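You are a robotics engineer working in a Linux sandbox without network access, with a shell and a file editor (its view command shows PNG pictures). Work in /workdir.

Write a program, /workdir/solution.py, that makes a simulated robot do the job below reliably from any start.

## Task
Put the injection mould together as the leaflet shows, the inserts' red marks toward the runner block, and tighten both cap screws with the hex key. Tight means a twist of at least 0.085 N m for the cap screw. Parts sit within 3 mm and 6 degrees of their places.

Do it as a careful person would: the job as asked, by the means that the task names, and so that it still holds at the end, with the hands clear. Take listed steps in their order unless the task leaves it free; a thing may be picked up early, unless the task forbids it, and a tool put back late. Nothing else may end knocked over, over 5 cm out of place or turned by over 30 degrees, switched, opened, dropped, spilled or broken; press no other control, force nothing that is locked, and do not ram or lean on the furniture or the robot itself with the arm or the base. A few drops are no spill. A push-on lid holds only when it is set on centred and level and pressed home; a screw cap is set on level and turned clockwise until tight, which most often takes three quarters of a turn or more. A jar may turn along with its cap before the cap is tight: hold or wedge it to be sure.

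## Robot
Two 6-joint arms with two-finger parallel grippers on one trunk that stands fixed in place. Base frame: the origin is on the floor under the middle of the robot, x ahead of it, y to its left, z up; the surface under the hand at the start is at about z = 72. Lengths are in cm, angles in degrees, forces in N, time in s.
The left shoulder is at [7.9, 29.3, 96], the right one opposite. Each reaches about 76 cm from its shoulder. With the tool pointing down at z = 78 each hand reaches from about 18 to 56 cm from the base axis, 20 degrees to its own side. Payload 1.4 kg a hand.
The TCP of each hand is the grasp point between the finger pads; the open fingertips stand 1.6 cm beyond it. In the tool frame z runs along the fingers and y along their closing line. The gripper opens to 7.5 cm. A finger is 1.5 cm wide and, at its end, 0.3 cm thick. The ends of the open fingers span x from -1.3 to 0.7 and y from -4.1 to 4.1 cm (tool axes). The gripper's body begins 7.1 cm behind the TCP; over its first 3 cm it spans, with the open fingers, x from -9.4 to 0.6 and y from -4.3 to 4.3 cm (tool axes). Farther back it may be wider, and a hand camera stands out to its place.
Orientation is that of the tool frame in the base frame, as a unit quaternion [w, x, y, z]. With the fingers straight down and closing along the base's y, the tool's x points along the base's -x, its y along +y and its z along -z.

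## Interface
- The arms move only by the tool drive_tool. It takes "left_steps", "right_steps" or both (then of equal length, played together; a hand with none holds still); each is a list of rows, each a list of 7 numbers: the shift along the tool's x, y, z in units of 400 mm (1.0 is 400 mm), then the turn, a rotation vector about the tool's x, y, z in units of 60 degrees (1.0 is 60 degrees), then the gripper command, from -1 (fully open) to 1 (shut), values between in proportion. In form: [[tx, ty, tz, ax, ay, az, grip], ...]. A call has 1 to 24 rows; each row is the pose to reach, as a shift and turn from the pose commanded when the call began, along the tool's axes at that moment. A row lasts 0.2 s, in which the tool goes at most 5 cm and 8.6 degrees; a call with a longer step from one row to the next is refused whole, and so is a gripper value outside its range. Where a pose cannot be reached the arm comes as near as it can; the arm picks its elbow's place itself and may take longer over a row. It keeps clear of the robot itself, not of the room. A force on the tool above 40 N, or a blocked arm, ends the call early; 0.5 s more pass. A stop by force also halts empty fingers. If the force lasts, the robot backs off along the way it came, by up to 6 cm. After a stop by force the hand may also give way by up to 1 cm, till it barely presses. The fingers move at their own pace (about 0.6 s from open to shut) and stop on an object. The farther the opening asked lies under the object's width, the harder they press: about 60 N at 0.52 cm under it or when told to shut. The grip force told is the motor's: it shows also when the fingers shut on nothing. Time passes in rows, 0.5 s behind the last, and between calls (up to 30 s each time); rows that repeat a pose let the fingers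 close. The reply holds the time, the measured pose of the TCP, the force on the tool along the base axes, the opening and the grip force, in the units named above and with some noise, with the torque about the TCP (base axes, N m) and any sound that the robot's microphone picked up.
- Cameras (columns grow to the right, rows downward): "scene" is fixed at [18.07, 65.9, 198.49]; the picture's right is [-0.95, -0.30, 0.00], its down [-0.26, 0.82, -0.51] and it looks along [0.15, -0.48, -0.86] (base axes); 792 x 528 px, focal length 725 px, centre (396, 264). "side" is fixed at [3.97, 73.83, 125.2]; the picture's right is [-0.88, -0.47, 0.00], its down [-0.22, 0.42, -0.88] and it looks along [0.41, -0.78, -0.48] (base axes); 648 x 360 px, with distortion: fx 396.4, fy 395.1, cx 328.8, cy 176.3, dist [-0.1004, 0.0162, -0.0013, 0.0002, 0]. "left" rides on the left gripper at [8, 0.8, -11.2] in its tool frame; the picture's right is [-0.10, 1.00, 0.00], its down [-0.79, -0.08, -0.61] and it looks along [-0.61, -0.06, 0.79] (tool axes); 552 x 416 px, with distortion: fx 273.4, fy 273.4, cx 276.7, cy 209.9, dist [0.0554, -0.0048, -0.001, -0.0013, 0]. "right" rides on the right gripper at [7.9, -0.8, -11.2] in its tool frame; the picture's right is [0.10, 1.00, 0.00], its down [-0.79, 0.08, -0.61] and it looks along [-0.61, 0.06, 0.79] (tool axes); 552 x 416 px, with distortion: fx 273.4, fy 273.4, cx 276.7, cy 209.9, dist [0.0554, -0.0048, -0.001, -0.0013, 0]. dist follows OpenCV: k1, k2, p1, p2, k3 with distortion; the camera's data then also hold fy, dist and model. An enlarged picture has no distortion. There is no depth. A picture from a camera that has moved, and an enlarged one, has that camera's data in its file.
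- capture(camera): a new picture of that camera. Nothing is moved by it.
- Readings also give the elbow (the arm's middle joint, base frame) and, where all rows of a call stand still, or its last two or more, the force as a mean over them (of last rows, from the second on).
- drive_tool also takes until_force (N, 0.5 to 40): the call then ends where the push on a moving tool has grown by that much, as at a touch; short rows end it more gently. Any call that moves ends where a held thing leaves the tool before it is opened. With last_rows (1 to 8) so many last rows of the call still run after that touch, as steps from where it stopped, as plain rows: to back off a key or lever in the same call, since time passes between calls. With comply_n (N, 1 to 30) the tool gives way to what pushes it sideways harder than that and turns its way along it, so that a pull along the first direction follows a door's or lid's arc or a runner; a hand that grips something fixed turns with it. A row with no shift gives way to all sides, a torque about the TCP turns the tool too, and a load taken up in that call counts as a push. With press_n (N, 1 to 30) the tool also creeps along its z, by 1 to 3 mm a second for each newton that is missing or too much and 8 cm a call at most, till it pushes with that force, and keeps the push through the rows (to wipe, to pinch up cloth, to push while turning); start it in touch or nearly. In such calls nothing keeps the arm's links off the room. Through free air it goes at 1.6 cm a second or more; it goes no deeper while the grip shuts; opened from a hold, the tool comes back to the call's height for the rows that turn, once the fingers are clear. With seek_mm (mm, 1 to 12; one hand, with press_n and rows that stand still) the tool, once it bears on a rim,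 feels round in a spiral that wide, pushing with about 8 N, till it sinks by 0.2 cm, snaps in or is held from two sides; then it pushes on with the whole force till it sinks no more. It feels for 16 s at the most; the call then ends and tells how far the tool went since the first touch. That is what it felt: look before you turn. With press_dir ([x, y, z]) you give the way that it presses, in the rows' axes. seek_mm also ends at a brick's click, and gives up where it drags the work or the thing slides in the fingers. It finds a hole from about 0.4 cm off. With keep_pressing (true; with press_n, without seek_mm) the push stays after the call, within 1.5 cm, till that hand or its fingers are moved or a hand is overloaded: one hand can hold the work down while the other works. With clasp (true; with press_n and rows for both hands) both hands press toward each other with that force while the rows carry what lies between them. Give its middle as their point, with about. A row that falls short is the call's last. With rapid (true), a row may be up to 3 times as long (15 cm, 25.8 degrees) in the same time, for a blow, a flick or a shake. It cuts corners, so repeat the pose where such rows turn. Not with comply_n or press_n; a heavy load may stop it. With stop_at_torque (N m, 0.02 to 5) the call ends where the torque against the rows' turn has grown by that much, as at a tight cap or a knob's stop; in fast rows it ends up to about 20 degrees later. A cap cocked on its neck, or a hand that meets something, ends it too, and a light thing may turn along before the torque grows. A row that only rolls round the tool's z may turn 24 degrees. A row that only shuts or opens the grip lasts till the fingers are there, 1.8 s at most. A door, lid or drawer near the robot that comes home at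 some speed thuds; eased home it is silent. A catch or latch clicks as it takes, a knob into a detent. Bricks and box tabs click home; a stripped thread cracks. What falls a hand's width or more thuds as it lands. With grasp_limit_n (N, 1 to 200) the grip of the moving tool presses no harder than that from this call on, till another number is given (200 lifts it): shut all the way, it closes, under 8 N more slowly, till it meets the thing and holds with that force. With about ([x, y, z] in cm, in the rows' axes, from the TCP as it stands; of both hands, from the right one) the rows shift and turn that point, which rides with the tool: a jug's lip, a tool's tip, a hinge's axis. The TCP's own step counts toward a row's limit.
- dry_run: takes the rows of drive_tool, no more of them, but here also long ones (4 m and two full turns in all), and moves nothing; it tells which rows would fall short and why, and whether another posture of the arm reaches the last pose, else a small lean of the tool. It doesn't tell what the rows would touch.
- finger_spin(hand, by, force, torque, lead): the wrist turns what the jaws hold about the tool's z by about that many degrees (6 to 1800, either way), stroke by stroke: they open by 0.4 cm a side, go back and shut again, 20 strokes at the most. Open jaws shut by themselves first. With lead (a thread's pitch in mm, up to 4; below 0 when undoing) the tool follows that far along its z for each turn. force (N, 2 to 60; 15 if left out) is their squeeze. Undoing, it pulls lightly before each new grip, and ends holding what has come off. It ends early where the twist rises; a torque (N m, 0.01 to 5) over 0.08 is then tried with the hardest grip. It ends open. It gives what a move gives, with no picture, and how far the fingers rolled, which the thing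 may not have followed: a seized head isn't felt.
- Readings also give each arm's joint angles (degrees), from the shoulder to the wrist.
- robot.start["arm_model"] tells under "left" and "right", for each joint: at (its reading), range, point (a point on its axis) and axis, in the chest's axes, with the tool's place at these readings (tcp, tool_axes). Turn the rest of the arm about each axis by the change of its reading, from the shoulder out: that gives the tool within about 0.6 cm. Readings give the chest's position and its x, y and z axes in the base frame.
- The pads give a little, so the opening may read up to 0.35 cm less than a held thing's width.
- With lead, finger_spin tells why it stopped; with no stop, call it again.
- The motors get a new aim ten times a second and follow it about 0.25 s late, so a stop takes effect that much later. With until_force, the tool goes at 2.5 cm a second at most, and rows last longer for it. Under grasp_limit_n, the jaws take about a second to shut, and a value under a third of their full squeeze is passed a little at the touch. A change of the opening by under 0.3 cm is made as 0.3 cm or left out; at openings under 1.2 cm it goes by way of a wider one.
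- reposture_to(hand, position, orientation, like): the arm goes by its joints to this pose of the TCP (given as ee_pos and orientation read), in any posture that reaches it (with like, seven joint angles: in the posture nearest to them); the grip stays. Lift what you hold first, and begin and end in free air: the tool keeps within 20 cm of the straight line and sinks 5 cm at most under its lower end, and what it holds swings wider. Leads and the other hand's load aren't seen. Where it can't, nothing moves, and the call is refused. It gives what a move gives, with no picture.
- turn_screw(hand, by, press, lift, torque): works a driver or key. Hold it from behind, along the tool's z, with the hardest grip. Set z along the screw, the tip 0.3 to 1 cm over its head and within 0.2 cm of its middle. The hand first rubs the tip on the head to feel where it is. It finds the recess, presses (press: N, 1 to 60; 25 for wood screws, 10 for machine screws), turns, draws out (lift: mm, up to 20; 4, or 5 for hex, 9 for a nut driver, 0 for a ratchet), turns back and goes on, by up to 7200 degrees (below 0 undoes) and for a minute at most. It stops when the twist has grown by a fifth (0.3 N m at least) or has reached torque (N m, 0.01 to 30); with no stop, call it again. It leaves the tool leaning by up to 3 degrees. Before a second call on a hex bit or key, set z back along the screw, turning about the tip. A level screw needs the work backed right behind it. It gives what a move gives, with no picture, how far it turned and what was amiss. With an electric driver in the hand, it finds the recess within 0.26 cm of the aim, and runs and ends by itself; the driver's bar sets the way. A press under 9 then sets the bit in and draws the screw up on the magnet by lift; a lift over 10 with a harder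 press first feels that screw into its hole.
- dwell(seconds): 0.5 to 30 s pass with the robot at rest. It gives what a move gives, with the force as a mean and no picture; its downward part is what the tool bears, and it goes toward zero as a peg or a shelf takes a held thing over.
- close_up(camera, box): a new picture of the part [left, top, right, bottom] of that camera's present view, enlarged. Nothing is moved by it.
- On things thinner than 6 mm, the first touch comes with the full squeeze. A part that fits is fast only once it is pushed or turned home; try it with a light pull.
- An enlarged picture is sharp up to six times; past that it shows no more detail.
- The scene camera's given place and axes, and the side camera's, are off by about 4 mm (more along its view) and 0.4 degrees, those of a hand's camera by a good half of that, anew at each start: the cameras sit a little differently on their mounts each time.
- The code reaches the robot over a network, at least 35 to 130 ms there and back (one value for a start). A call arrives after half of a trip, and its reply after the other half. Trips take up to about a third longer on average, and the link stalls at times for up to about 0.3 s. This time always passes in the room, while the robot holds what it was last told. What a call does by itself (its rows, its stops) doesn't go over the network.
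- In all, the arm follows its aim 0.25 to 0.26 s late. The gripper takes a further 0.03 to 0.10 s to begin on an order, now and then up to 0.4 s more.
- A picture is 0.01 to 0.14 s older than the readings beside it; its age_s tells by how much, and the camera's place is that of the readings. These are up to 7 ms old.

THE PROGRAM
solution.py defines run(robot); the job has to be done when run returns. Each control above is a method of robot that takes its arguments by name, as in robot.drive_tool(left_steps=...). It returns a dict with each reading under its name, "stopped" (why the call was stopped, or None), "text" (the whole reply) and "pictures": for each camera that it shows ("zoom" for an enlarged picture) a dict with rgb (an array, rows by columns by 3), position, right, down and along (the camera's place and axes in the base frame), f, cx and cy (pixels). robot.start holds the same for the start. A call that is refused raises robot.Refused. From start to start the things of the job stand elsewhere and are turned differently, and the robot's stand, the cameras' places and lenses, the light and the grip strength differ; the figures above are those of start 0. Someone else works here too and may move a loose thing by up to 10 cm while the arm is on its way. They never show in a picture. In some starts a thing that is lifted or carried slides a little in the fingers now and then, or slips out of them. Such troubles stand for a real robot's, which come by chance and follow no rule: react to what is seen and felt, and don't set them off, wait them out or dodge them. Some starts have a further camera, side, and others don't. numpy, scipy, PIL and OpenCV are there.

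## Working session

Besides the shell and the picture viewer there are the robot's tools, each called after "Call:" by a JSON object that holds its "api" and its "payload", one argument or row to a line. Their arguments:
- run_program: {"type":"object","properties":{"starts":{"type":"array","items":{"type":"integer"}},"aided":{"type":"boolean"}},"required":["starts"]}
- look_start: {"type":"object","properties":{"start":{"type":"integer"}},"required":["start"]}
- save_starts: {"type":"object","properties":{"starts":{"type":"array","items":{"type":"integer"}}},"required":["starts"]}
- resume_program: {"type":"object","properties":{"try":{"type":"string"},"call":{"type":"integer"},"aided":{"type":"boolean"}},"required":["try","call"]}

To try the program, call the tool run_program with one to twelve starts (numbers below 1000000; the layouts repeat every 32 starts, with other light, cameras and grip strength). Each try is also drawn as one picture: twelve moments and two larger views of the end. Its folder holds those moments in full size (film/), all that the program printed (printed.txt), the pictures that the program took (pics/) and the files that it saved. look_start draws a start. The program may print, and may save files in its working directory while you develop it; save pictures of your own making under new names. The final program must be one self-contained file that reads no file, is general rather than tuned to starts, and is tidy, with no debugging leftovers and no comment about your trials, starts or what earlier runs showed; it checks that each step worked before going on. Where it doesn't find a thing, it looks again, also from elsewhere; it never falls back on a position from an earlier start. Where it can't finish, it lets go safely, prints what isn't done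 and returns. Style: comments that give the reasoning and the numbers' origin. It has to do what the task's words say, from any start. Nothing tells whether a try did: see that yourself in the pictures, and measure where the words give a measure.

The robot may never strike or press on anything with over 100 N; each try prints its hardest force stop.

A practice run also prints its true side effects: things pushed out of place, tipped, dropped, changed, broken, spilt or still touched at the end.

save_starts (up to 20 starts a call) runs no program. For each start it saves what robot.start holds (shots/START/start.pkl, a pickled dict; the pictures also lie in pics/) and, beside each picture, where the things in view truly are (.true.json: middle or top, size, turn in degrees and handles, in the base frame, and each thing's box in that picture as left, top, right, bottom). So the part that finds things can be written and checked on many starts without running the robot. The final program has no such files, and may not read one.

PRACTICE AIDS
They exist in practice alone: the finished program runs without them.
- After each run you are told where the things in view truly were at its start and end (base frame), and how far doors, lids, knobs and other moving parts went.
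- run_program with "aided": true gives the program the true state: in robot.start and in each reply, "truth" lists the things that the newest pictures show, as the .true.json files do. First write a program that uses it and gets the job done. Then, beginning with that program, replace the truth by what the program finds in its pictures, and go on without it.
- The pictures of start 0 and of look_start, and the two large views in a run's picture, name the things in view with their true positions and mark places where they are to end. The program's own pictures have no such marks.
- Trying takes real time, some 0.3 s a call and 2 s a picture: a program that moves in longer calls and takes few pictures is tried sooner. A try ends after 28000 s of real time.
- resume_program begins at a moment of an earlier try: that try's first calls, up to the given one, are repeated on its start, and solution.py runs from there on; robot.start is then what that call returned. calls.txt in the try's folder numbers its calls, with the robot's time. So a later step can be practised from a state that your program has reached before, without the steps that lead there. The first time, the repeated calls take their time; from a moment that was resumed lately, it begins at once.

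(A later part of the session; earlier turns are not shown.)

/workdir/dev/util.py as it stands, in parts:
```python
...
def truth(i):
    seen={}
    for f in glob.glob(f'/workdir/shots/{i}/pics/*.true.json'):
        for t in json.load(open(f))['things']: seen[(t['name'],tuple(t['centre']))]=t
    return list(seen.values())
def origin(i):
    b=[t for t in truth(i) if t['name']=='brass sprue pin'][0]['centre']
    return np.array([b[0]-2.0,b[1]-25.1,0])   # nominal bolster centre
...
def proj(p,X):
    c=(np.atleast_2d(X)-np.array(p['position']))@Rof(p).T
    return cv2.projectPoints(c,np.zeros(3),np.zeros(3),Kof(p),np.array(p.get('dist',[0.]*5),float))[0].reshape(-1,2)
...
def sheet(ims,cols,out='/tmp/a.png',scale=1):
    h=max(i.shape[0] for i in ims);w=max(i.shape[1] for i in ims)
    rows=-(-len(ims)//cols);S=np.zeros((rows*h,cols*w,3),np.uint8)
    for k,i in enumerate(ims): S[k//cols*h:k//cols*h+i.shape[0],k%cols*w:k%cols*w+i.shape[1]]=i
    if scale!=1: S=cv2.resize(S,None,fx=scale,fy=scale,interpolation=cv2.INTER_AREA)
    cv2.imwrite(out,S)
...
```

View /tmp/a.png

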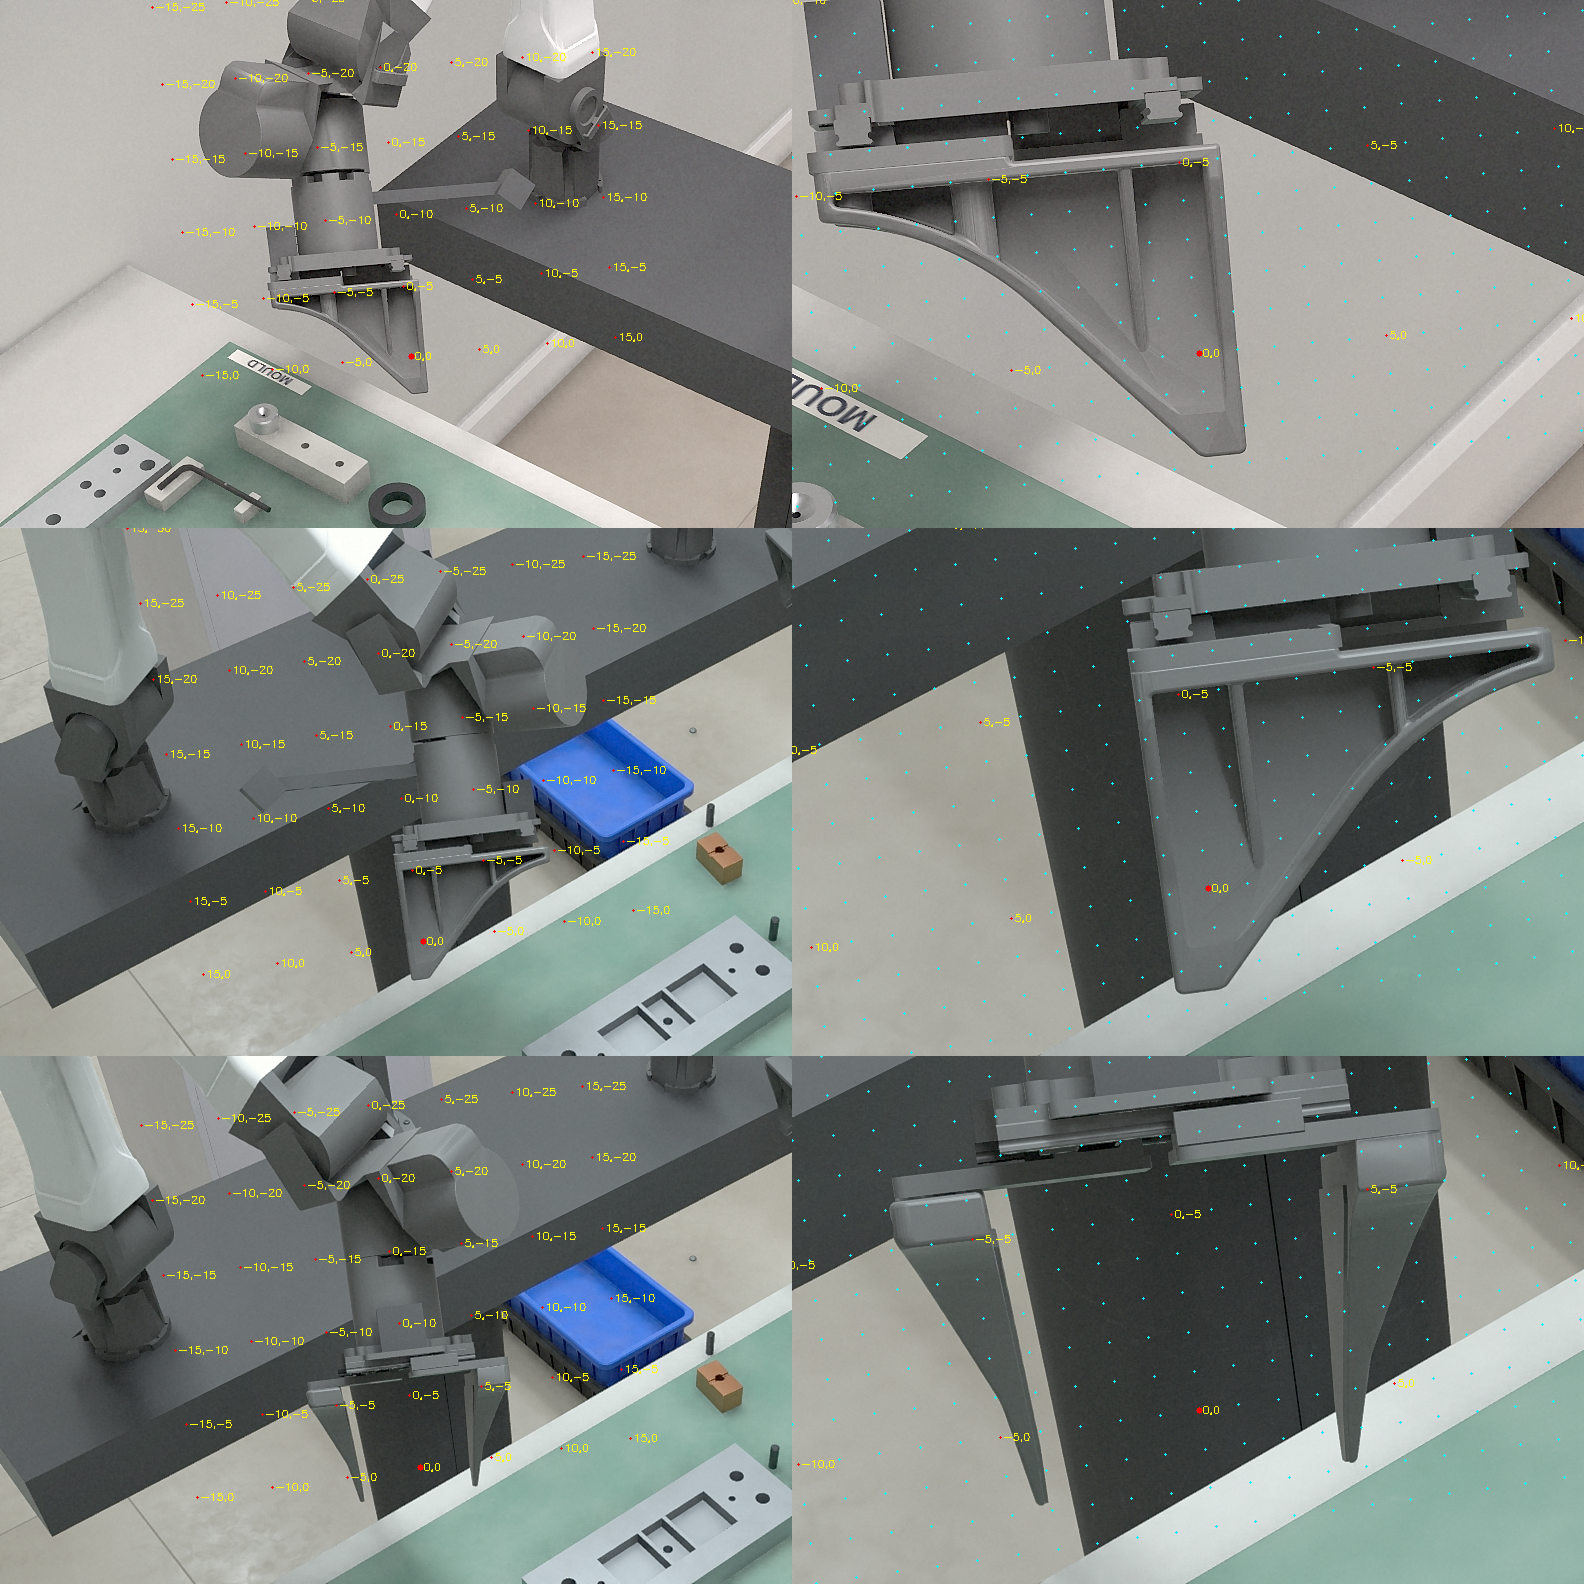

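```bash
cd /workdir
python3 -c "
import sys; sys.path.insert(0,'dev')
from kin import *; from util import *
ims=[]
for s in (10,20):
  log=pickle.load(open(f'runs/009_start{s}/log.pkl','rb'))
  ims+=[l[2]['rgb'][:,:,::-1] for l in log if l[0] in('bolsterz',)][:4]
log=pickle.load(open(f'runs/009_start20/log.pkl','rb'))
ims+=[log[i][2]['rgb'][:,:,::-1] for i in (23,55,59,67)]
sheet(ims,4,scale=0.85)
"
```

```text
(no output)
```

View /tmp/a.png

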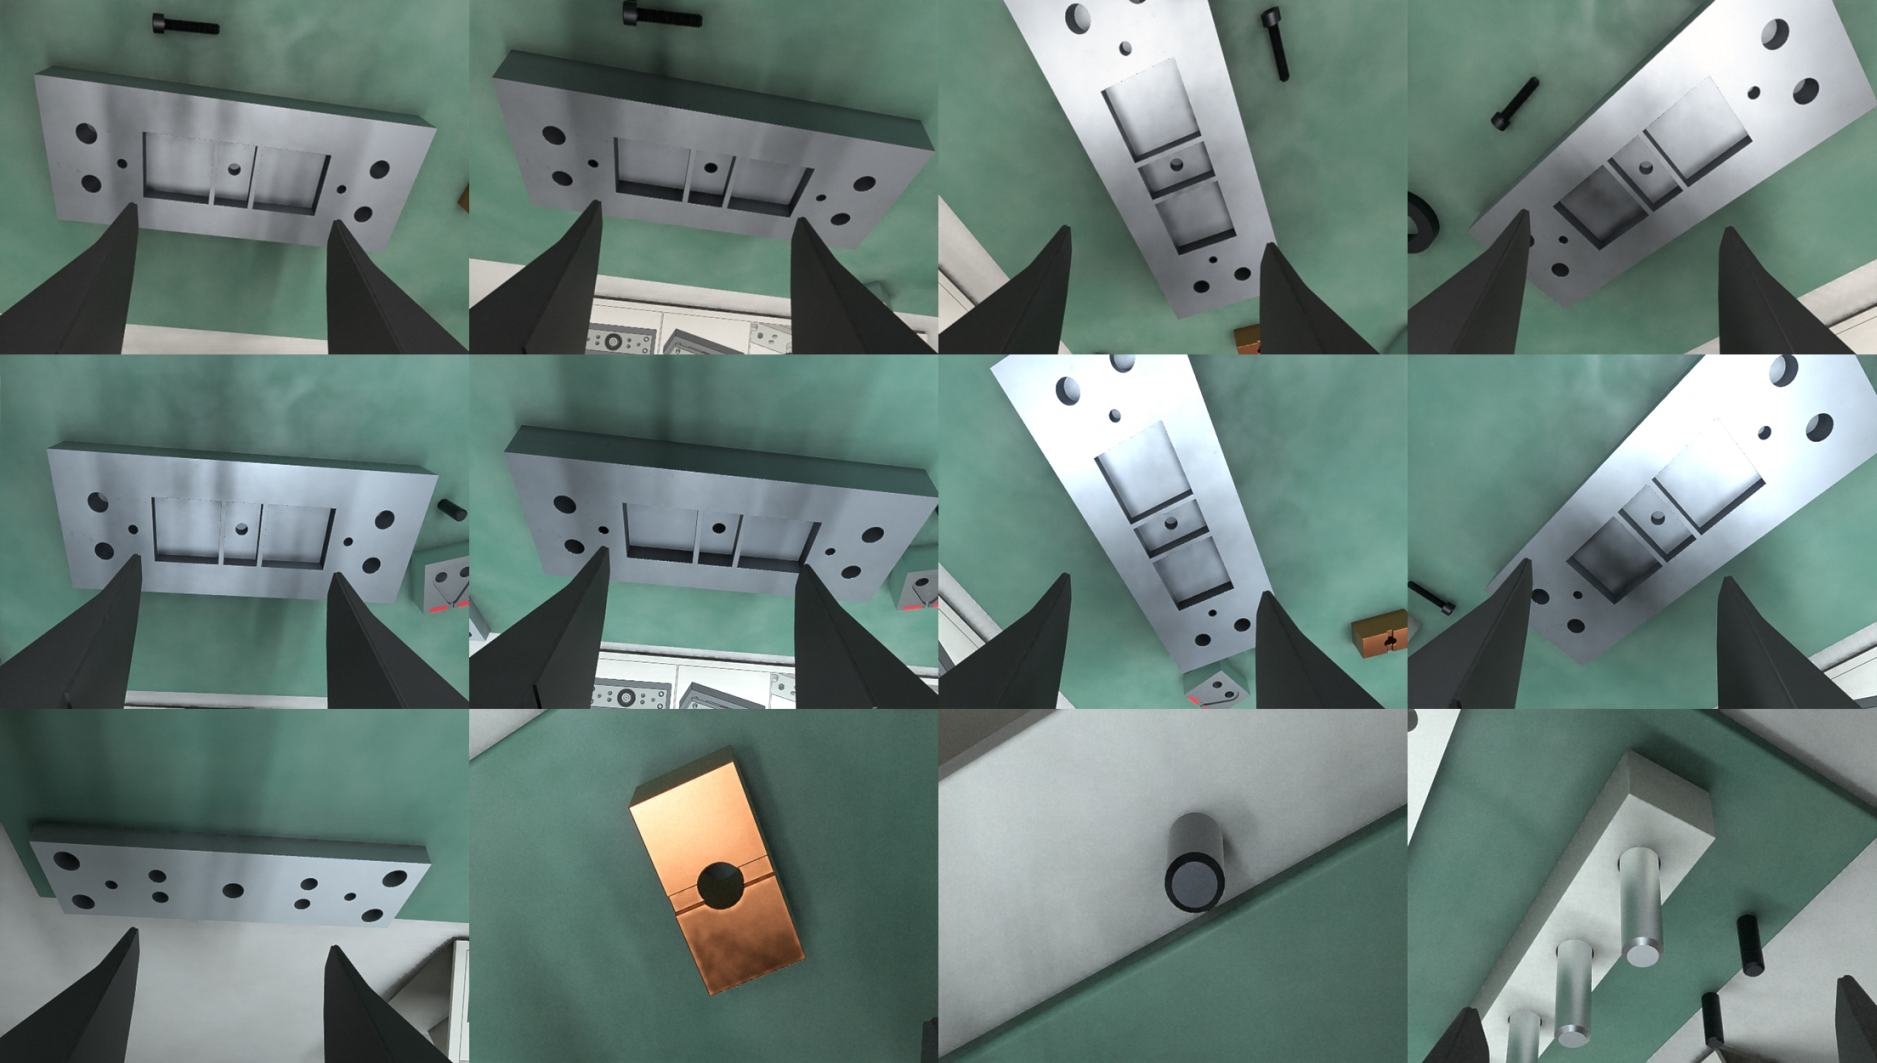

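```bash
mkdir -p /workdir/src && cd /workdir && cat > src/10_geometry.py <<'EOF'
# ---------------------------------------------------------------- geometry
# Lengths are in cm and angles in degrees. A pose is a 4 x 4 matrix; a twist
# is a shift and a rotation vector, six numbers.

RAD = np.pi / 180
X, Y, Z = np.eye(3)
DOWN = np.diag([-1.0, 1.0, -1.0])   # fingers down, camera toward the robot


def norm(v):
    return float(np.linalg.norm(v))


def unit(v):
    v = np.asarray(v, float)
    return v / (np.linalg.norm(v, axis=-1, keepdims=True) + 1e-12)


def rot(vector):
    return cv2.Rodrigues(np.asarray(vector, float) * RAD)[0]


def rotvec(R):
    skew = np.array([R[2, 1] - R[1, 2], R[0, 2] - R[2, 0], R[1, 0] - R[0, 1]]) / 2
    angle = np.arctan2(norm(skew), (np.trace(R) - 1) / 2)
    return unit(skew) * angle / RAD if angle < 3 else Rotation.from_matrix(R).as_rotvec() / RAD


def pose(R=None, p=(0, 0, 0)):
    T = np.eye(4)
    T[:3, 3] = p
    if R is not None:
        T[:3, :3] = R
    return T


def shift(*p):
    return pose(None, p if len(p) == 3 else p[0])


def turn(vector):
    return pose(rot(vector))


def inv(T):
    return pose(T[:3, :3].T, -T[:3, :3].T @ T[:3, 3])


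def at(T, points):
    return np.asarray(points, float) @ T[:3, :3].T + T[:3, 3]


def from_twist(v):
    return pose(rot(v[3:]), v[:3])


def twist(T):
    return np.r_[T[:3, 3], rotvec(T[:3, :3])]


def angle_between(a, b):
    return float(np.arctan2(norm(np.cross(a, b)), np.dot(a, b)) / RAD)


def swing(a, b):
    """The least rotation that takes direction a to direction b."""
    axis = np.cross(a, b)
    if norm(axis) < 1e-9:
        axis = np.cross(a, X if abs(a[0]) < 0.9 else Y)
    return rot(unit(axis) * angle_between(a, b))


def turn_about(point, R):
    return pose(R, point - R @ point)


def heading(v):
    return float(np.arctan2(v[1], v[0]) / RAD)


def wrap(angle, period=360):
    return (angle + period / 2) % period - period / 2


def weights(*sigmas):
    return np.diag(1 / np.array(sigmas, float) ** 2)


def circle(radius, z=0.0, centre=(0, 0), n=12):
    a = np.arange(n) * 2 * np.pi / n
    return np.c_[centre[0] + radius * np.cos(a), centre[1] + radius * np.sin(a), np.full(n, z)]


class Solid:
    """A convex body, kept as its faces (outward normal, offset) and a ball that holds it."""

    def __init__(self, corners):
        self.corners = np.asarray(corners, float)
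        self.faces = np.unique(ConvexHull(self.corners).equations.round(5), axis=0)
        self.centre = (self.corners.min(0) + self.corners.max(0)) / 2
        self.radius = np.linalg.norm(self.corners - self.centre, axis=1).max()

    def clearance(self, points):
        """Distance of each point from the body (too small off its edges), below 0 inside."""
        return (points @ self.faces[:, :3].T + self.faces[:, 3]).max(-1)

    def hides(self, points, eye, margin):
        a = points @ self.faces[:, :3].T + self.faces[:, 3] - margin
        b = self.faces[:, :3] @ eye + self.faces[:, 3] - margin
        t = a / np.where(np.abs(a - b) < 1e-9, 1e-9, a - b)
        enter = np.where((a > 0) & (b <= 0), t, 0).max(1)
        leave = np.where((a <= 0) & (b > 0), t, 1).min(1)
        return (enter < leave) & ~((a > 0) & (b > 0)).any(1)


def box(x, y, z):
    return Solid(list(itertools.product(x, y, z)))


class Shape:
    """What a camera can see of a thing: sample points along its edges, the sides
    of its round parts, and the solids that hide other things or are in a hand's way.

    An edge point has a tangent, an outward direction, and a shade: 1 where the
    inner side is known to be the darker, -1 the lighter, 0 where light decides.
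    """

    def __init__(self):
        self.edges = np.zeros((0, 11))
        self.rods = []
        self.solids = []

    def add(self, points, tangents, outward, shade, step):
        n = len(points)
        self.edges = np.r_[self.edges, np.c_[points, np.broadcast_to(tangents, (n, 3)),
                                             np.broadcast_to(outward, (n, 3)),
                                             np.full(n, shade), np.full(n, step)]]
        return self

    def line(self, a, b, outward, shade=0):
        a, b = np.asarray(a, float), np.asarray(b, float)
        n = max(2, int(norm(b - a) / 0.07))
        points = a + np.outer((np.arange(n) + 1) / (n + 1), b - a)
        return self.add(points, unit(b - a), outward, shade, norm(b - a) / n)

    def outline(self, corners, shade=0):
        corners = np.asarray(corners, float)
        for a, b in zip(corners, np.roll(corners, -1, 0)):
            away, along = (a + b) / 2 - corners.mean(0), unit(b - a)
            self.line(a, b, unit(away - along * (away @ along)), shade)
        return self

    def rectangle(self, x, y, z, shade=0):
        return self.outline([(x[0], y[0], z), (x[1], y[0], z), (x[1], y[1], z), (x[0], y[1], z)], shade)

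    def rim(self, radius, z, centre=(0, 0), shade=1):
        n = int(np.clip(radius * 110, 24, 120))
        outward = circle(1.0, n=n)
        return self.add(circle(radius, z, centre, n), np.cross(Z, outward), outward, shade,
                        2 * np.pi * radius / n)

    def block(self, x, y, z, all_edges=False, solid=True, shade=0):
        self.rectangle(x, y, z[1], shade)
        if all_edges:
            self.rectangle(x, y, z[0])
            for a, b in itertools.product(x, y):
                self.line((a, b, z[0]), (a, b, z[1]), unit([a - np.mean(x), b - np.mean(y), 0]))
        if solid:
            self.solids.append(box(x, y, z))
        return self

    def rod(self, radius, a, b, shade=0, solid=True):
        a, b = np.asarray(a, float), np.asarray(b, float)
        self.rods.append((radius, a, b, shade))
        if solid:
            section = circle(radius) @ swing(Z, unit(b - a)).T
            self.solids.append(Solid(np.r_[section + a, section + b]))
        return self

    def seen_from(self, eye):
        """All edge points, with the outlines that the round parts show to this eye."""
        sides = Shape()
        for radius, a, b, shade in self.rods:
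            axis = unit(b - a)
            toward = eye - a - axis * ((eye - a) @ axis)
            c = radius / max(norm(toward), radius * 1.01)
            for side in (-1, 1):
                outward = c * unit(toward) + side * np.sqrt(1 - c * c) * np.cross(axis, unit(toward))
                sides.line(a + radius * outward, b + radius * outward, outward, shade)
        return np.r_[self.edges, sides.edges]


class Body:
    """A shape at a pose. In a fit, `firm` (6 x 6, inverse variances of a twist in
    the body's own axes) ties it to the pose it began with; None keeps it in place."""

    def __init__(self, shape, T, firm=None, margin=0.08):
        self.shape, self.T, self.firm, self.margin = shape, T, firm, margin
        self.seen = 0          # edge points that were in view in the last fit
        self.match = 0.0       # the share of them that lay on an edge of the picture
        self.covariance = None
EOF
cat > src/30_vision.py <<'EOF'
# ---------------------------------------------------------------- fitting shapes to a picture

class View:
    """A picture with its lens and the camera's pose T (x right, y down, z along the view)."""

    def __init__(self, picture, T=None):
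        self.rgb = np.ascontiguousarray(picture["rgb"])
        self.height, self.width = self.rgb.shape[:2]
        self.f = np.array([picture["f"], picture.get("fy", picture["f"])], float)
        self.centre = np.array([picture["cx"], picture["cy"]], float) - 0.5   # to pixel indices
        self.dist = np.array(picture.get("dist", [0] * 5), float)
        self.T = given_pose(picture) if T is None else T
        self.smooth = cv2.GaussianBlur(self.rgb.astype(np.float32), (0, 0), 0.7)
        grey = self.rgb[::2].mean(2, dtype=np.float32)
        self.grain = 0.3 + 0.6 * float(np.median(np.abs(grey[:, 2:] - grey[:, :-2])))
        self.hiders = []       # bodies that ride with the camera, posed in its axes

    def pixels(self, local):
        x, y = (local[:, :2] / np.maximum(local[:, 2:], 0.5)).T
        k1, k2, p1, p2, _ = self.dist
        r2 = x * x + y * y
        gain = 1 + np.minimum(r2, 3) * (k1 + k2 * np.minimum(r2, 3))
        return np.c_[x * gain + 2 * p1 * x * y + p2 * (r2 + 2 * x * x),
                     y * gain + p1 * (r2 + 2 * y * y) + 2 * p2 * x * y] * self.f + self.centre

    def project(self, points):
        return self.pixels(at(inv(self.T), np.atleast_2d(points)))

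    def inside(self, uv, border=0):
        return ((uv > border) & (uv < np.array([self.width, self.height]) - 1 - border)).all(-1)

    def rays(self, uv):
        K = np.array([[self.f[0], 0, self.centre[0]], [0, self.f[1], self.centre[1]], [0, 0, 1]])
        flat = cv2.undistortPoints(np.asarray(uv, float).reshape(-1, 1, 2), K, self.dist).reshape(-1, 2)
        return unit(np.c_[flat, np.ones(len(flat))] @ self.T[:3, :3].T)

    def on_level(self, uv, z):
        """Where the rays through these pixels meet the level z."""
        rays = self.rays(uv)
        return self.T[:3, 3] + rays * ((z - self.T[2, 3]) / np.minimum(rays[:, 2], -0.02))[:, None]

    def scale(self, point):
        """Pixels per cm at a point."""
        return self.f[0] / max(at(inv(self.T), point)[2], 1.0)

    def hidden(self, points, bodies, own=None):
        """Which points are hidden behind bodies, or behind what rides with the camera."""
        hidden = np.zeros(len(points), bool)
        placed = [(b, b.T) for b in bodies] + [(b, self.T @ b.T) for b in self.hiders]
        rays = unit(points - self.T[:3, 3])
        for body, T in placed:
            margin = -0.025 if body is own else body.margin
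            back = inv(T)
            for solid in body.shape.solids:
                centre = at(T, solid.centre) - self.T[:3, 3]
                near = ~hidden & (centre @ centre - (rays @ centre) ** 2 < (solid.radius + abs(margin)) ** 2)
                if near.any():
                    hidden[near] = solid.hides(at(back, points[near]), at(back, self.T[:3, 3]), margin)
        return hidden

    def sample(self, uv, image=None):
        uv = uv.astype(np.float32)
        return cv2.remap(self.smooth if image is None else image, uv[..., 0], uv[..., 1],
                         cv2.INTER_LINEAR, borderMode=cv2.BORDER_REPLICATE)


def given_pose(picture):
    axes = np.array([picture["right"], picture["down"], picture["along"]], float).T
    u, _, vt = np.linalg.svd(axes)
    return pose(u @ vt, picture["position"])


class Outline:
    """The edge points of one body that a view shows, some four pixels apart."""

    def __init__(self, view, body, others, most=450):
        self.view, self.body = view, body
        self.edges = body.shape.seen_from(at(inv(body.T), view.T[:3, 3]))
        self.locate()
        keep = view.inside(self.uv, 3) & (self.local[:, 2] > 1)
        spacing = max(4.0, self.length[keep].sum() / (1.5 * most))
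        travelled = np.floor(np.cumsum(np.where(keep, np.minimum(self.length, spacing), 0)) / spacing)
        keep &= np.diff(travelled, prepend=-1) > 0
        self.edges = self.edges[keep]
        if len(self.edges):
            self.edges = self.edges[~view.hidden(at(body.T, self.edges[:, :3]), [body] + others, body)]
        self.locate()

    def locate(self):
        view, E = self.view, self.edges
        self.T = inv(view.T) @ self.body.T
        self.local = at(self.T, E[:, :3])
        self.uv = view.pixels(self.local)
        along = (view.pixels(self.local + 0.01 * E[:, 3:6] @ self.T[:3, :3].T) - self.uv) * 100
        out = view.pixels(self.local + 0.01 * E[:, 6:9] @ self.T[:3, :3].T) - self.uv
        self.length = np.linalg.norm(along, axis=1) * E[:, 10]
        self.along = unit(along)
        self.normal = np.c_[self.along[:, 1], -self.along[:, 0]]
        self.normal *= np.where((self.normal * out).sum(1) < 0, -1, 1)[:, None]

    def search(self, reach):
        """Finds the picture's edges across each point, to a fraction of a pixel."""
        self.locate()
        steps = np.arange(-reach - 2, reach + 3)
        grid = self.uv[:, None] + steps[:, None] * self.normal[:, None]
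        profile = sum(self.view.sample(grid + k * self.along[:, None]) for k in (-1.3, 0, 1.3)) / 3
        slope = (profile[:, 2:] - profile[:, :-2]) / 2
        size = np.sqrt((slope ** 2).mean(2))
        left, mid, right = size[:, :-2], size[:, 1:-1], size[:, 2:]
        self.offsets = steps[2:-2] + 0.5 * (left - right) / np.minimum(left - 2 * mid + right, -1e-6)
        # Shadows and reflections change slowly; a true edge stands out of the grain
        # and is a few per cent of the brightness at least.
        floor = 0.8 * self.view.grain + 0.012 * profile[:, 2:-2].mean(2)
        self.strength = np.where((mid >= left) & (mid > right), np.clip(1 - floor / (mid + 1e-6), 0, 1), 0)
        self.strength *= np.where(slope[:, 1:-1].sum(2) * self.edges[:, 9:10] < 0, 0.1, 1)
        self.origin, self.direction = self.uv, self.normal

    def residuals(self, width):
        """Distance (pixels) of each point to its likeliest edge, and the trust in it."""
        self.T = inv(self.view.T) @ self.body.T
        self.local = at(self.T, self.edges[:, :3])
        moved = ((self.view.pixels(self.local) - self.origin) * self.direction).sum(1)
        gaps = self.offsets - moved[:, None]
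        trust = self.strength / (1 + (gaps / width) ** 2) ** 2
        best = (np.arange(len(gaps)), trust.argmax(1))
        return gaps[best], trust[best]

    def slopes(self):
        """How a twist of the camera, and one of the body, moves each point across its edge."""
        x, y, z = self.local.T
        nx, ny = (self.direction * self.view.f).T
        g = np.c_[nx / z, ny / z, -(nx * x + ny * y) / z ** 2]
        own = g @ self.T[:3, :3]
        return -np.c_[g, np.cross(self.local, g) * RAD], np.c_[own, np.cross(self.edges[:, :3], own) * RAD]


def edge_response(view, level):
    """The picture's slopes at 1 / level of its size, each cut to a length of about one."""
    small = cv2.resize(view.smooth, None, fx=1 / level, fy=1 / level, interpolation=cv2.INTER_AREA)
    small = cv2.GaussianBlur(np.log(small + 25), (0, 0), 0.8)
    gx, gy = (cv2.Sobel(small, cv2.CV_32F, *d, scale=1 / 8) for d in ((1, 0), (0, 1)))
    channel = (gx * gx + gy * gy).argmax(2)[..., None]
    g = np.dstack([np.take_along_axis(d, channel, 2) for d in (gx, gy)])
    return g / (np.linalg.norm(g, axis=2, keepdims=True) + 0.03)


def best_shift(view, outlines, reach, response=None):
    """The shift in the picture, up to reach pixels, that lays the outlines best on
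    its edges, and the mean response there."""
    level = int(np.clip(round(reach / 12), 1, 4))
    response = edge_response(view, level) if response is None else response
    every = max(1, sum(len(o.uv) for o in outlines) // 250)
    uv, normal, shade = (np.concatenate(v)[::every] for v in zip(*[(o.uv, o.normal, o.edges[:, 9]) for o in outlines]))
    if len(uv) < 6:
        return np.zeros(2), 0.0
    n = int(reach / level) + 1
    padded = np.pad(response, ((n + 1, n + 1), (n + 1, n + 1), (0, 0)))
    total = np.zeros((2 * n + 1, 2 * n + 1), np.float32)
    for (u, v), direction, sign in zip(np.round((uv + 0.5) / level + 0.5).astype(int), normal.astype(np.float32), shade):
        across = padded[v:v + 2 * n + 1, u:u + 2 * n + 1] @ direction
        total += (np.abs(across) if sign == 0 else np.maximum(across * sign, 0)) ** 2
    grid = np.arange(-n, n + 1)
    v, u = np.unravel_index((total * (1 - 0.12 * np.add.outer(grid ** 2, grid ** 2) / n ** 2)).argmax(), total.shape)
    return np.array([u - n, v - n], float) * level, float(total[v, u]) / len(uv)


def fit(view, bodies, camera=None, others=(), reach=8):
    """Moves the camera (tied by `camera`, as a body is by `firm`) and the bodies till
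    their edges lie on the picture's. Returns what the picture alone says of the
    camera's pose, as inverse variances. Others only hide things."""
    free = [b for b in bodies if b.firm is not None]
    movers, ties = [view] + free, [weights(*[1e-4] * 6) if camera is None else camera] + [b.firm for b in free]
    began = [m.T for m in movers]
    for distance in [d for d in (reach, reach // 2) if d > 4] + [4, 3]:
        if distance in (reach, 4):
            outlines = [Outline(view, b, [o for o in list(bodies) + list(others) if o is not b]) for b in bodies]
            outlines = [o for o in outlines if len(o.edges)]
        for outline in outlines:
            outline.search(distance)
        for width in np.geomspace(0.7 * distance, max(0.8, 0.25 * distance), 4):
            H, g = np.zeros((6 * len(movers),) * 2), np.zeros(6 * len(movers))
            for outline in outlines:
                gaps, trust = outline.residuals(width)
                by_camera, by_body = outline.slopes()
                J, index = by_camera, np.arange(6)
                if outline.body.firm is not None:
                    J, index = np.c_[J, by_body], np.r_[index, index + 6 * movers.index(outline.body)]
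                # Neighbours along an edge err together: each counts as a pixel off.
                trusted = J.T * trust / max(1.0, 0.5 * width) ** 2
                H[np.ix_(index, index)] += trusted @ J
                g[index] += trusted @ gaps
            for k, (mover, tie) in enumerate(zip(movers, ties)):
                part = slice(6 * k, 6 * k + 6)
                H[part, part] += tie
                g[part] -= tie @ twist(inv(began[k]) @ mover.T)
            for mover, step in zip(movers, np.linalg.solve(H, g).reshape(-1, 6)):
                mover.T = mover.T @ from_twist(step)
    covariance = np.linalg.inv(H)
    for body in bodies:
        body.seen, body.match = 0, 0.0
    for outline in outlines:
        gaps, trust = outline.residuals(3.0)
        outline.good = (np.abs(gaps) < 1.3) & (trust > 0.25)
        outline.body.seen, outline.body.match = len(gaps), float(outline.good.mean())
    for k, body in enumerate(free, 1):
        body.covariance = covariance[6 * k:6 * k + 6, 6 * k:6 * k + 6]
    view.outlines = outlines
    return np.linalg.inv(covariance[:6, :6]) - ties[0]
EOF
cat > src/00_head.py <<'EOF'
"""Puts the injection mould together and tightens its two cap screws."""
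import itertools

import cv2
import numpy as np
from scipy.spatial import ConvexHull
from scipy.spatial.transform import Rotation
EOF
cat > dev/lib.py <<'EOF'
# dev: load the source parts as one module
import glob,sys,pickle,json,time
sys.path.insert(0,'/workdir/dev')
for _f in sorted(glob.glob('/workdir/src/*.py')):
    exec(compile(open(_f).read(),_f,'exec'),globals())
from util import sheet,plot,origin,truth,start
np.set_printoptions(precision=2,suppress=True,linewidth=170)
def draw(view,outlines=None,k=1,gamma=0.8):
    im=(255*(view.rgb[:,:,::-1]/255.)**gamma).astype(np.uint8).copy()
    if k!=1: im=cv2.resize(im,None,fx=k,fy=k,interpolation=cv2.INTER_CUBIC)
    for o in (outlines if outlines is not None else getattr(view,'outlines',[])):
        o.locate();good=getattr(o,'good',np.ones(len(o.uv),bool))
        for p,g in zip(o.uv,good): cv2.circle(im,tuple(np.round(((p+.5)*k-.5)*16).astype(int)),14,(0,255,255) if g else (0,0,255),-1,cv2.LINE_AA,4)
    return im
def rectify(view,T,z,x,y,res=60):
    xs=np.arange(x[0],x[1],1/res);ys=np.arange(y[0],y[1],1/res)
    P=np.stack(np.meshgrid(xs,ys),-1).reshape(-1,2);P=np.c_[P,np.full(len(P),z)]
    uv=view.project(at(T,P)).reshape(len(ys),len(xs),2).astype(np.float32)
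    im=cv2.remap(view.rgb[:,:,::-1].copy(),uv[...,0],uv[...,1],cv2.INTER_CUBIC)
    for a in range(int(np.ceil(x[0])),int(x[1])+1):
        for b in range(int(np.ceil(y[0])),int(y[1])+1):
            p=(int(round((a-x[0])*res)),int(round((b-y[0])*res)));cv2.drawMarker(im,p,(0,0,255) if a and b else (255,0,0),cv2.MARKER_CROSS,5)
    return im
EOF
cat > dev/m1.py <<'EOF'
from lib import *
ims=[]
for s in (10,20):
    log=pickle.load(open(f'/workdir/runs/009_start{s}/log.pkl','rb'))
    O=origin(s)
    for l in [l for l in log if l[0]=='bolsterz'][:2]:
        v=View(l[2]);b=Body(Shape().block((-11.5,11.5),(-4.5,4.5),(0,2.8)),pose(rot(90*Z),O+[0,0,72.8]))
        for sx in(-1,1):
            for sy in (-1,1): b.shape.rim(0.7,2.8,(9*sx,1.7*sy))
        T0=v.T
        d,sc=best_shift(v,[Outline(v,b,[])],60);v.T=v.T@turn(np.array([d[1],-d[0],0])/v.f[0]/RAD)
        b.shape=Shape().block((-11.5,11.5),(-4.5,4.5),(0,2.8))
        fit(v,[b],weights(1,1,1,3,3,3),reach=14);print(d,sc,b.match,twist(inv(T0)@v.T))
        ims.append(rectify(v,b.T,2.8,(-12,12),(-5,5),38))
sheet(ims,2)
EOF
cd dev && python3 m1.py
```

```text
[0. 0.] 0.5351267416010458 0.9166666666666666 [-0.59  0.19  0.19  0.72  1.69 -1.61]
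[8. 8.] 0.399564728023499 0.9019607843137255 [-0.88 -0.01  0.29  0.92  1.59 -1.86]
[8. 8.] 0.5517150959427565 0.9283276450511946 [-0.6   0.94 -0.16  2.93 -0.19  1.46]
[16. 12.] 0.5653789979625122 0.898989898989899 [-0.91  0.61  0.12  3.23 -0.21  0.82]
```

View /tmp/a.png

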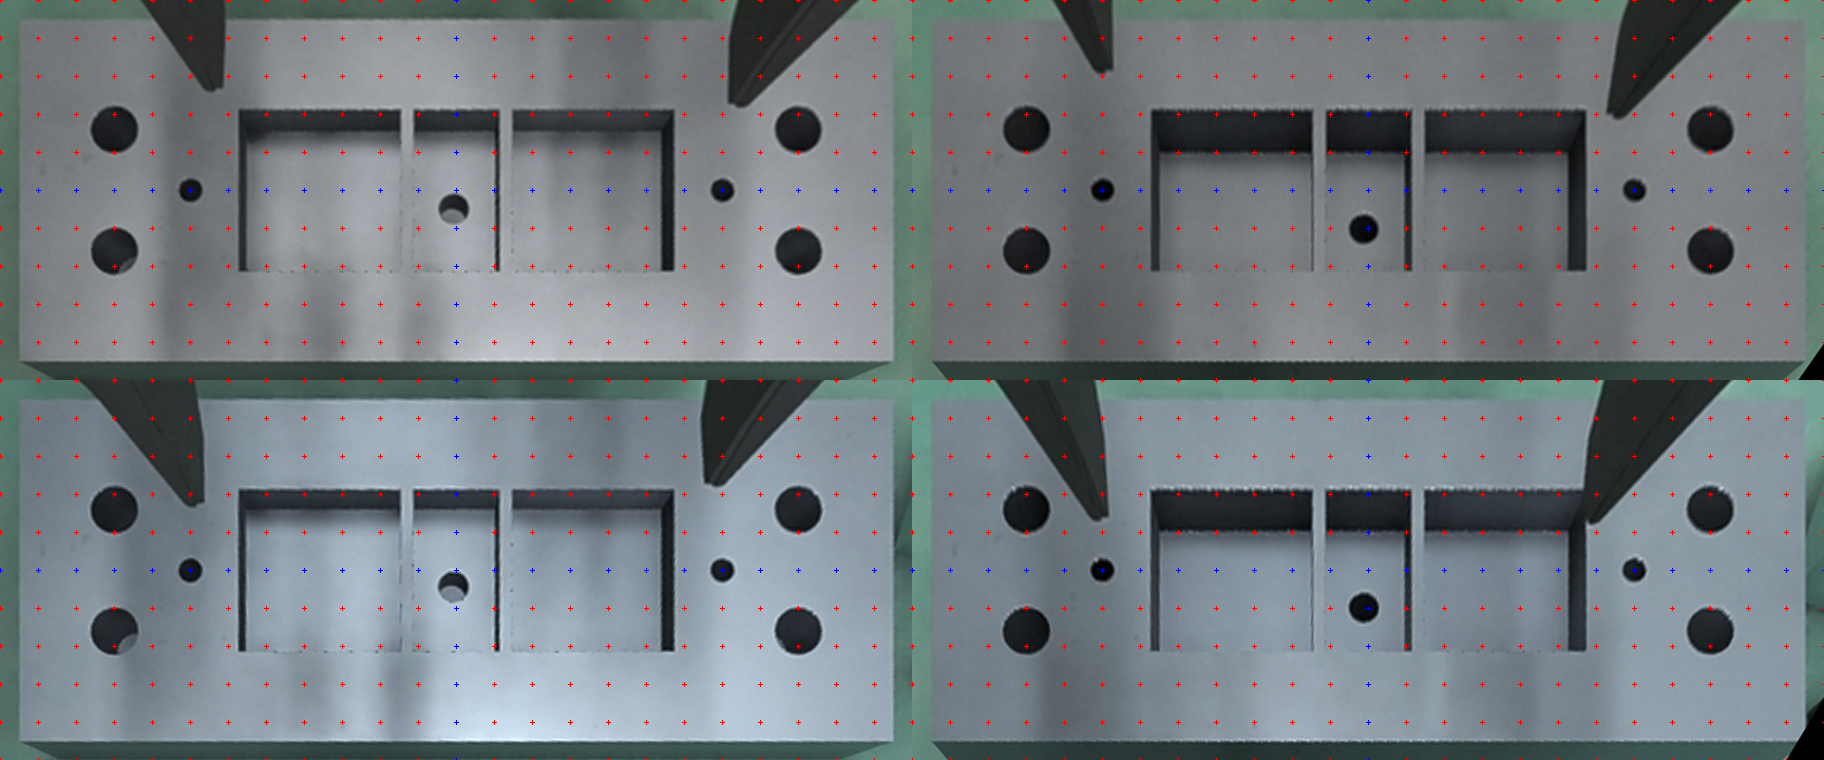

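```bash
cd /workdir/dev && cat > par.py <<'EOF'
from lib import *
from scipy.optimize import least_squares
def parfit(views,T0s,make,P,firm=None,cam=None,rounds=4,first=50,names=None):
    """views: list of View; T0s: body pose per view; make(P)->Shape; each view's body pose is free"""
    P=dict(P);names=names or list(P);Ts=list(T0s)
    for it in range(rounds):
        sh=make(P);rows=[]
        for i,v in enumerate(views):
            b=Body(sh,Ts[i],weights(2,2,2,4,4,4) if firm is None else firm)
            if it==0 and first:
                d,sc=best_shift(v,[Outline(v,b,[])],first);b.T=shift(v.T[:3,:2]@d/v.scale(b.T[:3,3]))@b.T
            fit(v,[b],None,reach=14 if it==0 else 6);Ts[i]=b.T
            o=v.outlines[0];o.search(8 if it<2 else 3);gaps,tr=o.residuals(4 if it<2 else 1.2);_,Jb=o.slopes()
            eye=at(inv(b.T),v.T[:3,3]);E0=sh.seen_from(eye)
            idx=np.array([np.abs(E0[:,:3]-e[:3]).sum(1).argmin() for e in o.edges]);Jp=[]
            for n in names:
                Q=dict(P);Q[n]+=1e-5;E1=make(Q).seen_from(eye)
                if len(E1)!=len(E0): Q[n]-=2e-5;E1=make(Q).seen_from(eye);sg=-1
                else: sg=1
                Jp.append(((E1[idx,:3]-E0[idx,:3])*sg/1e-5*Jb[:,:3]).sum(1))
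            rows.append((np.array(Jp).T,Jb,gaps,tr,b))
        H=np.eye(len(names))*1.;g=np.zeros(len(names))
        for Jp,Jb,gaps,tr,b in rows:
            A=(Jb.T*tr)@Jb+b.firm;Bm=(Jp.T*tr)@Jb;H+=(Jp.T*tr)@Jp-Bm@np.linalg.solve(A,Bm.T);g+=(Jp.T*tr)@gaps-Bm@np.linalg.solve(A,(Jb.T*tr)@gaps)
        d=np.linalg.solve(H,g);sd=np.sqrt(np.diag(np.linalg.inv(H)))
        for n,x in zip(names,d): P[n]+=x
    print({n:'%.3f+-%.3f'%(P[n],s) for n,s in zip(names,sd)},[round(r[4].match,2) for r in rows])
    return P,Ts
def logs(run,tag):
    out=[]
    for f in sorted(glob.glob(f'/workdir/runs/{run}_start*/log.pkl')):
        s=int(f.split('start')[1].split('/')[0]);out+=[(s,View(l[2]),l) for l in pickle.load(open(f,'rb')) if l[0]==tag]
    return out
def tpose(s,name,k=0):
    t=sorted([t for t in truth(s) if t['name']==name],key=lambda t:t['centre'][0])[k]
    return pose(rot(t['yaw']*Z),np.array(t['centre'])-[0,0,t['size'][2]/2])
EOF
cat > m2.py <<'EOF'
from par import *
ims=[]
def bol(P):
    s=Shape().block((-11.5,11.5),(-4.5,4.5),(0,2.8),solid=False)
    for sx in(-1,1):
        for sy in (-1,1): s.rim(P['rp'],2.8,(P['px']*sx,P['py']*sy))
        s.rim(P['rs'],2.8,(P['sx']*sx,0)).rectangle(sorted((sx*P['a'],sx*P['b'])),(-P['w'],P['w']),2.8,1)
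    s.rectangle((-P['c'],P['c']),(-P['w'],P['w']),2.8,1).rim(P['rb'],P['fl'])
    return s
L=logs('009','bolsterz')
P,Ts=parfit([l[1] for l in L],[pose(rot(90*Z),origin(l[0])+[0,0,72.8]) for l in L],bol,dict(rp=.62,px=9,py=1.6,rs=.3,sx=7,a=1.47,b=5.72,w=2.12,c=1.12,rb=.42,fl=1.6))
ims.append(draw(L[0][1]))
def pl(P):
    s=Shape().block((-10.5,10.5),(-2.8,2.8),(0,1.4))
    for sx in(-1,1):
        for sy in (-1,1): s.rim(P['rp'],1.4,(P['px']*sx,P['py']*sy)).rim(P['rc'],1.4,(P['cx']*sx,P['cy']*sy))
        s.rim(P['rs'],1.4,(P['sx']*sx,0))
    return s.rim(P['rb'],1.4)
L=logs('009','platez')
P,Ts=parfit([l[1] for l in L],[tpose(l[0],'mould plate') for l in L],pl,dict(rp=.65,px=9,py=1.6,rs=.33,sx=7,rc=.48,cx=4.4,cy=.8,rb=.6),first=80)
ims.append(draw(L[1][1]))
sheet(ims,2)
ims=[]
for n,k in(('cavity insert',4.2),('runner block',2.2)):
  for s,v,l in logs('009',n+'z'):
    b=Body(Shape().block((-k/2,k/2),(-2.1,2.1),(0,2.4),True),tpose(s,n),weights(2,2,2,4,4,4))
    d,sc=best_shift(v,[Outline(v,b,[])],160);b.T=shift(v.T[:3,:2]@d/v.scale(b.T[:3,3]))@b.T
    fit(v,[b],reach=20);print(n,b.match);ims.append(rectify(v,b.T,2.4,(-2.5,2.5),(-2.5,2.5),80))
sheet(ims,4,'/tmp/b.png')
EOF
python3 m2.py
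```

```text
{'rp': '0.613+-0.002', 'px': '8.994+-0.004', 'py': '1.598+-0.003', 'rs': '0.297+-0.004', 'sx': '6.996+-0.006', 'a': '1.458+-0.004', 'b': '5.735+-0.004', 'w': '2.136+-0.002', 'c': '1.140+-0.003', 'rb': '0.410+-0.006', 'fl': '1.605+-0.015'} [0.87, 0.9, 0.92, 0.94, 0.94, 0.89, 0.87, 0.93, 0.9, 0.89]
{'rp': '0.649+-0.003', 'px': '8.994+-0.007', 'py': '1.595+-0.004', 'rs': '0.336+-0.005', 'sx': '6.998+-0.009', 'rc': '0.474+-0.004', 'cx': '4.300+-0.006', 'cy': '0.848+-0.005', 'rb': '0.612+-0.007'} [0.99, 0.98, 0.95, 1.0]
cavity insert 0.9605263157894737
cavity insert 0.819371727748691
cavity insert 0.8413597733711048
cavity insert 0.822289156626506
runner block 0.8557377049180328
runner block 0.9097222222222222
runner block 0.8783783783783784
```

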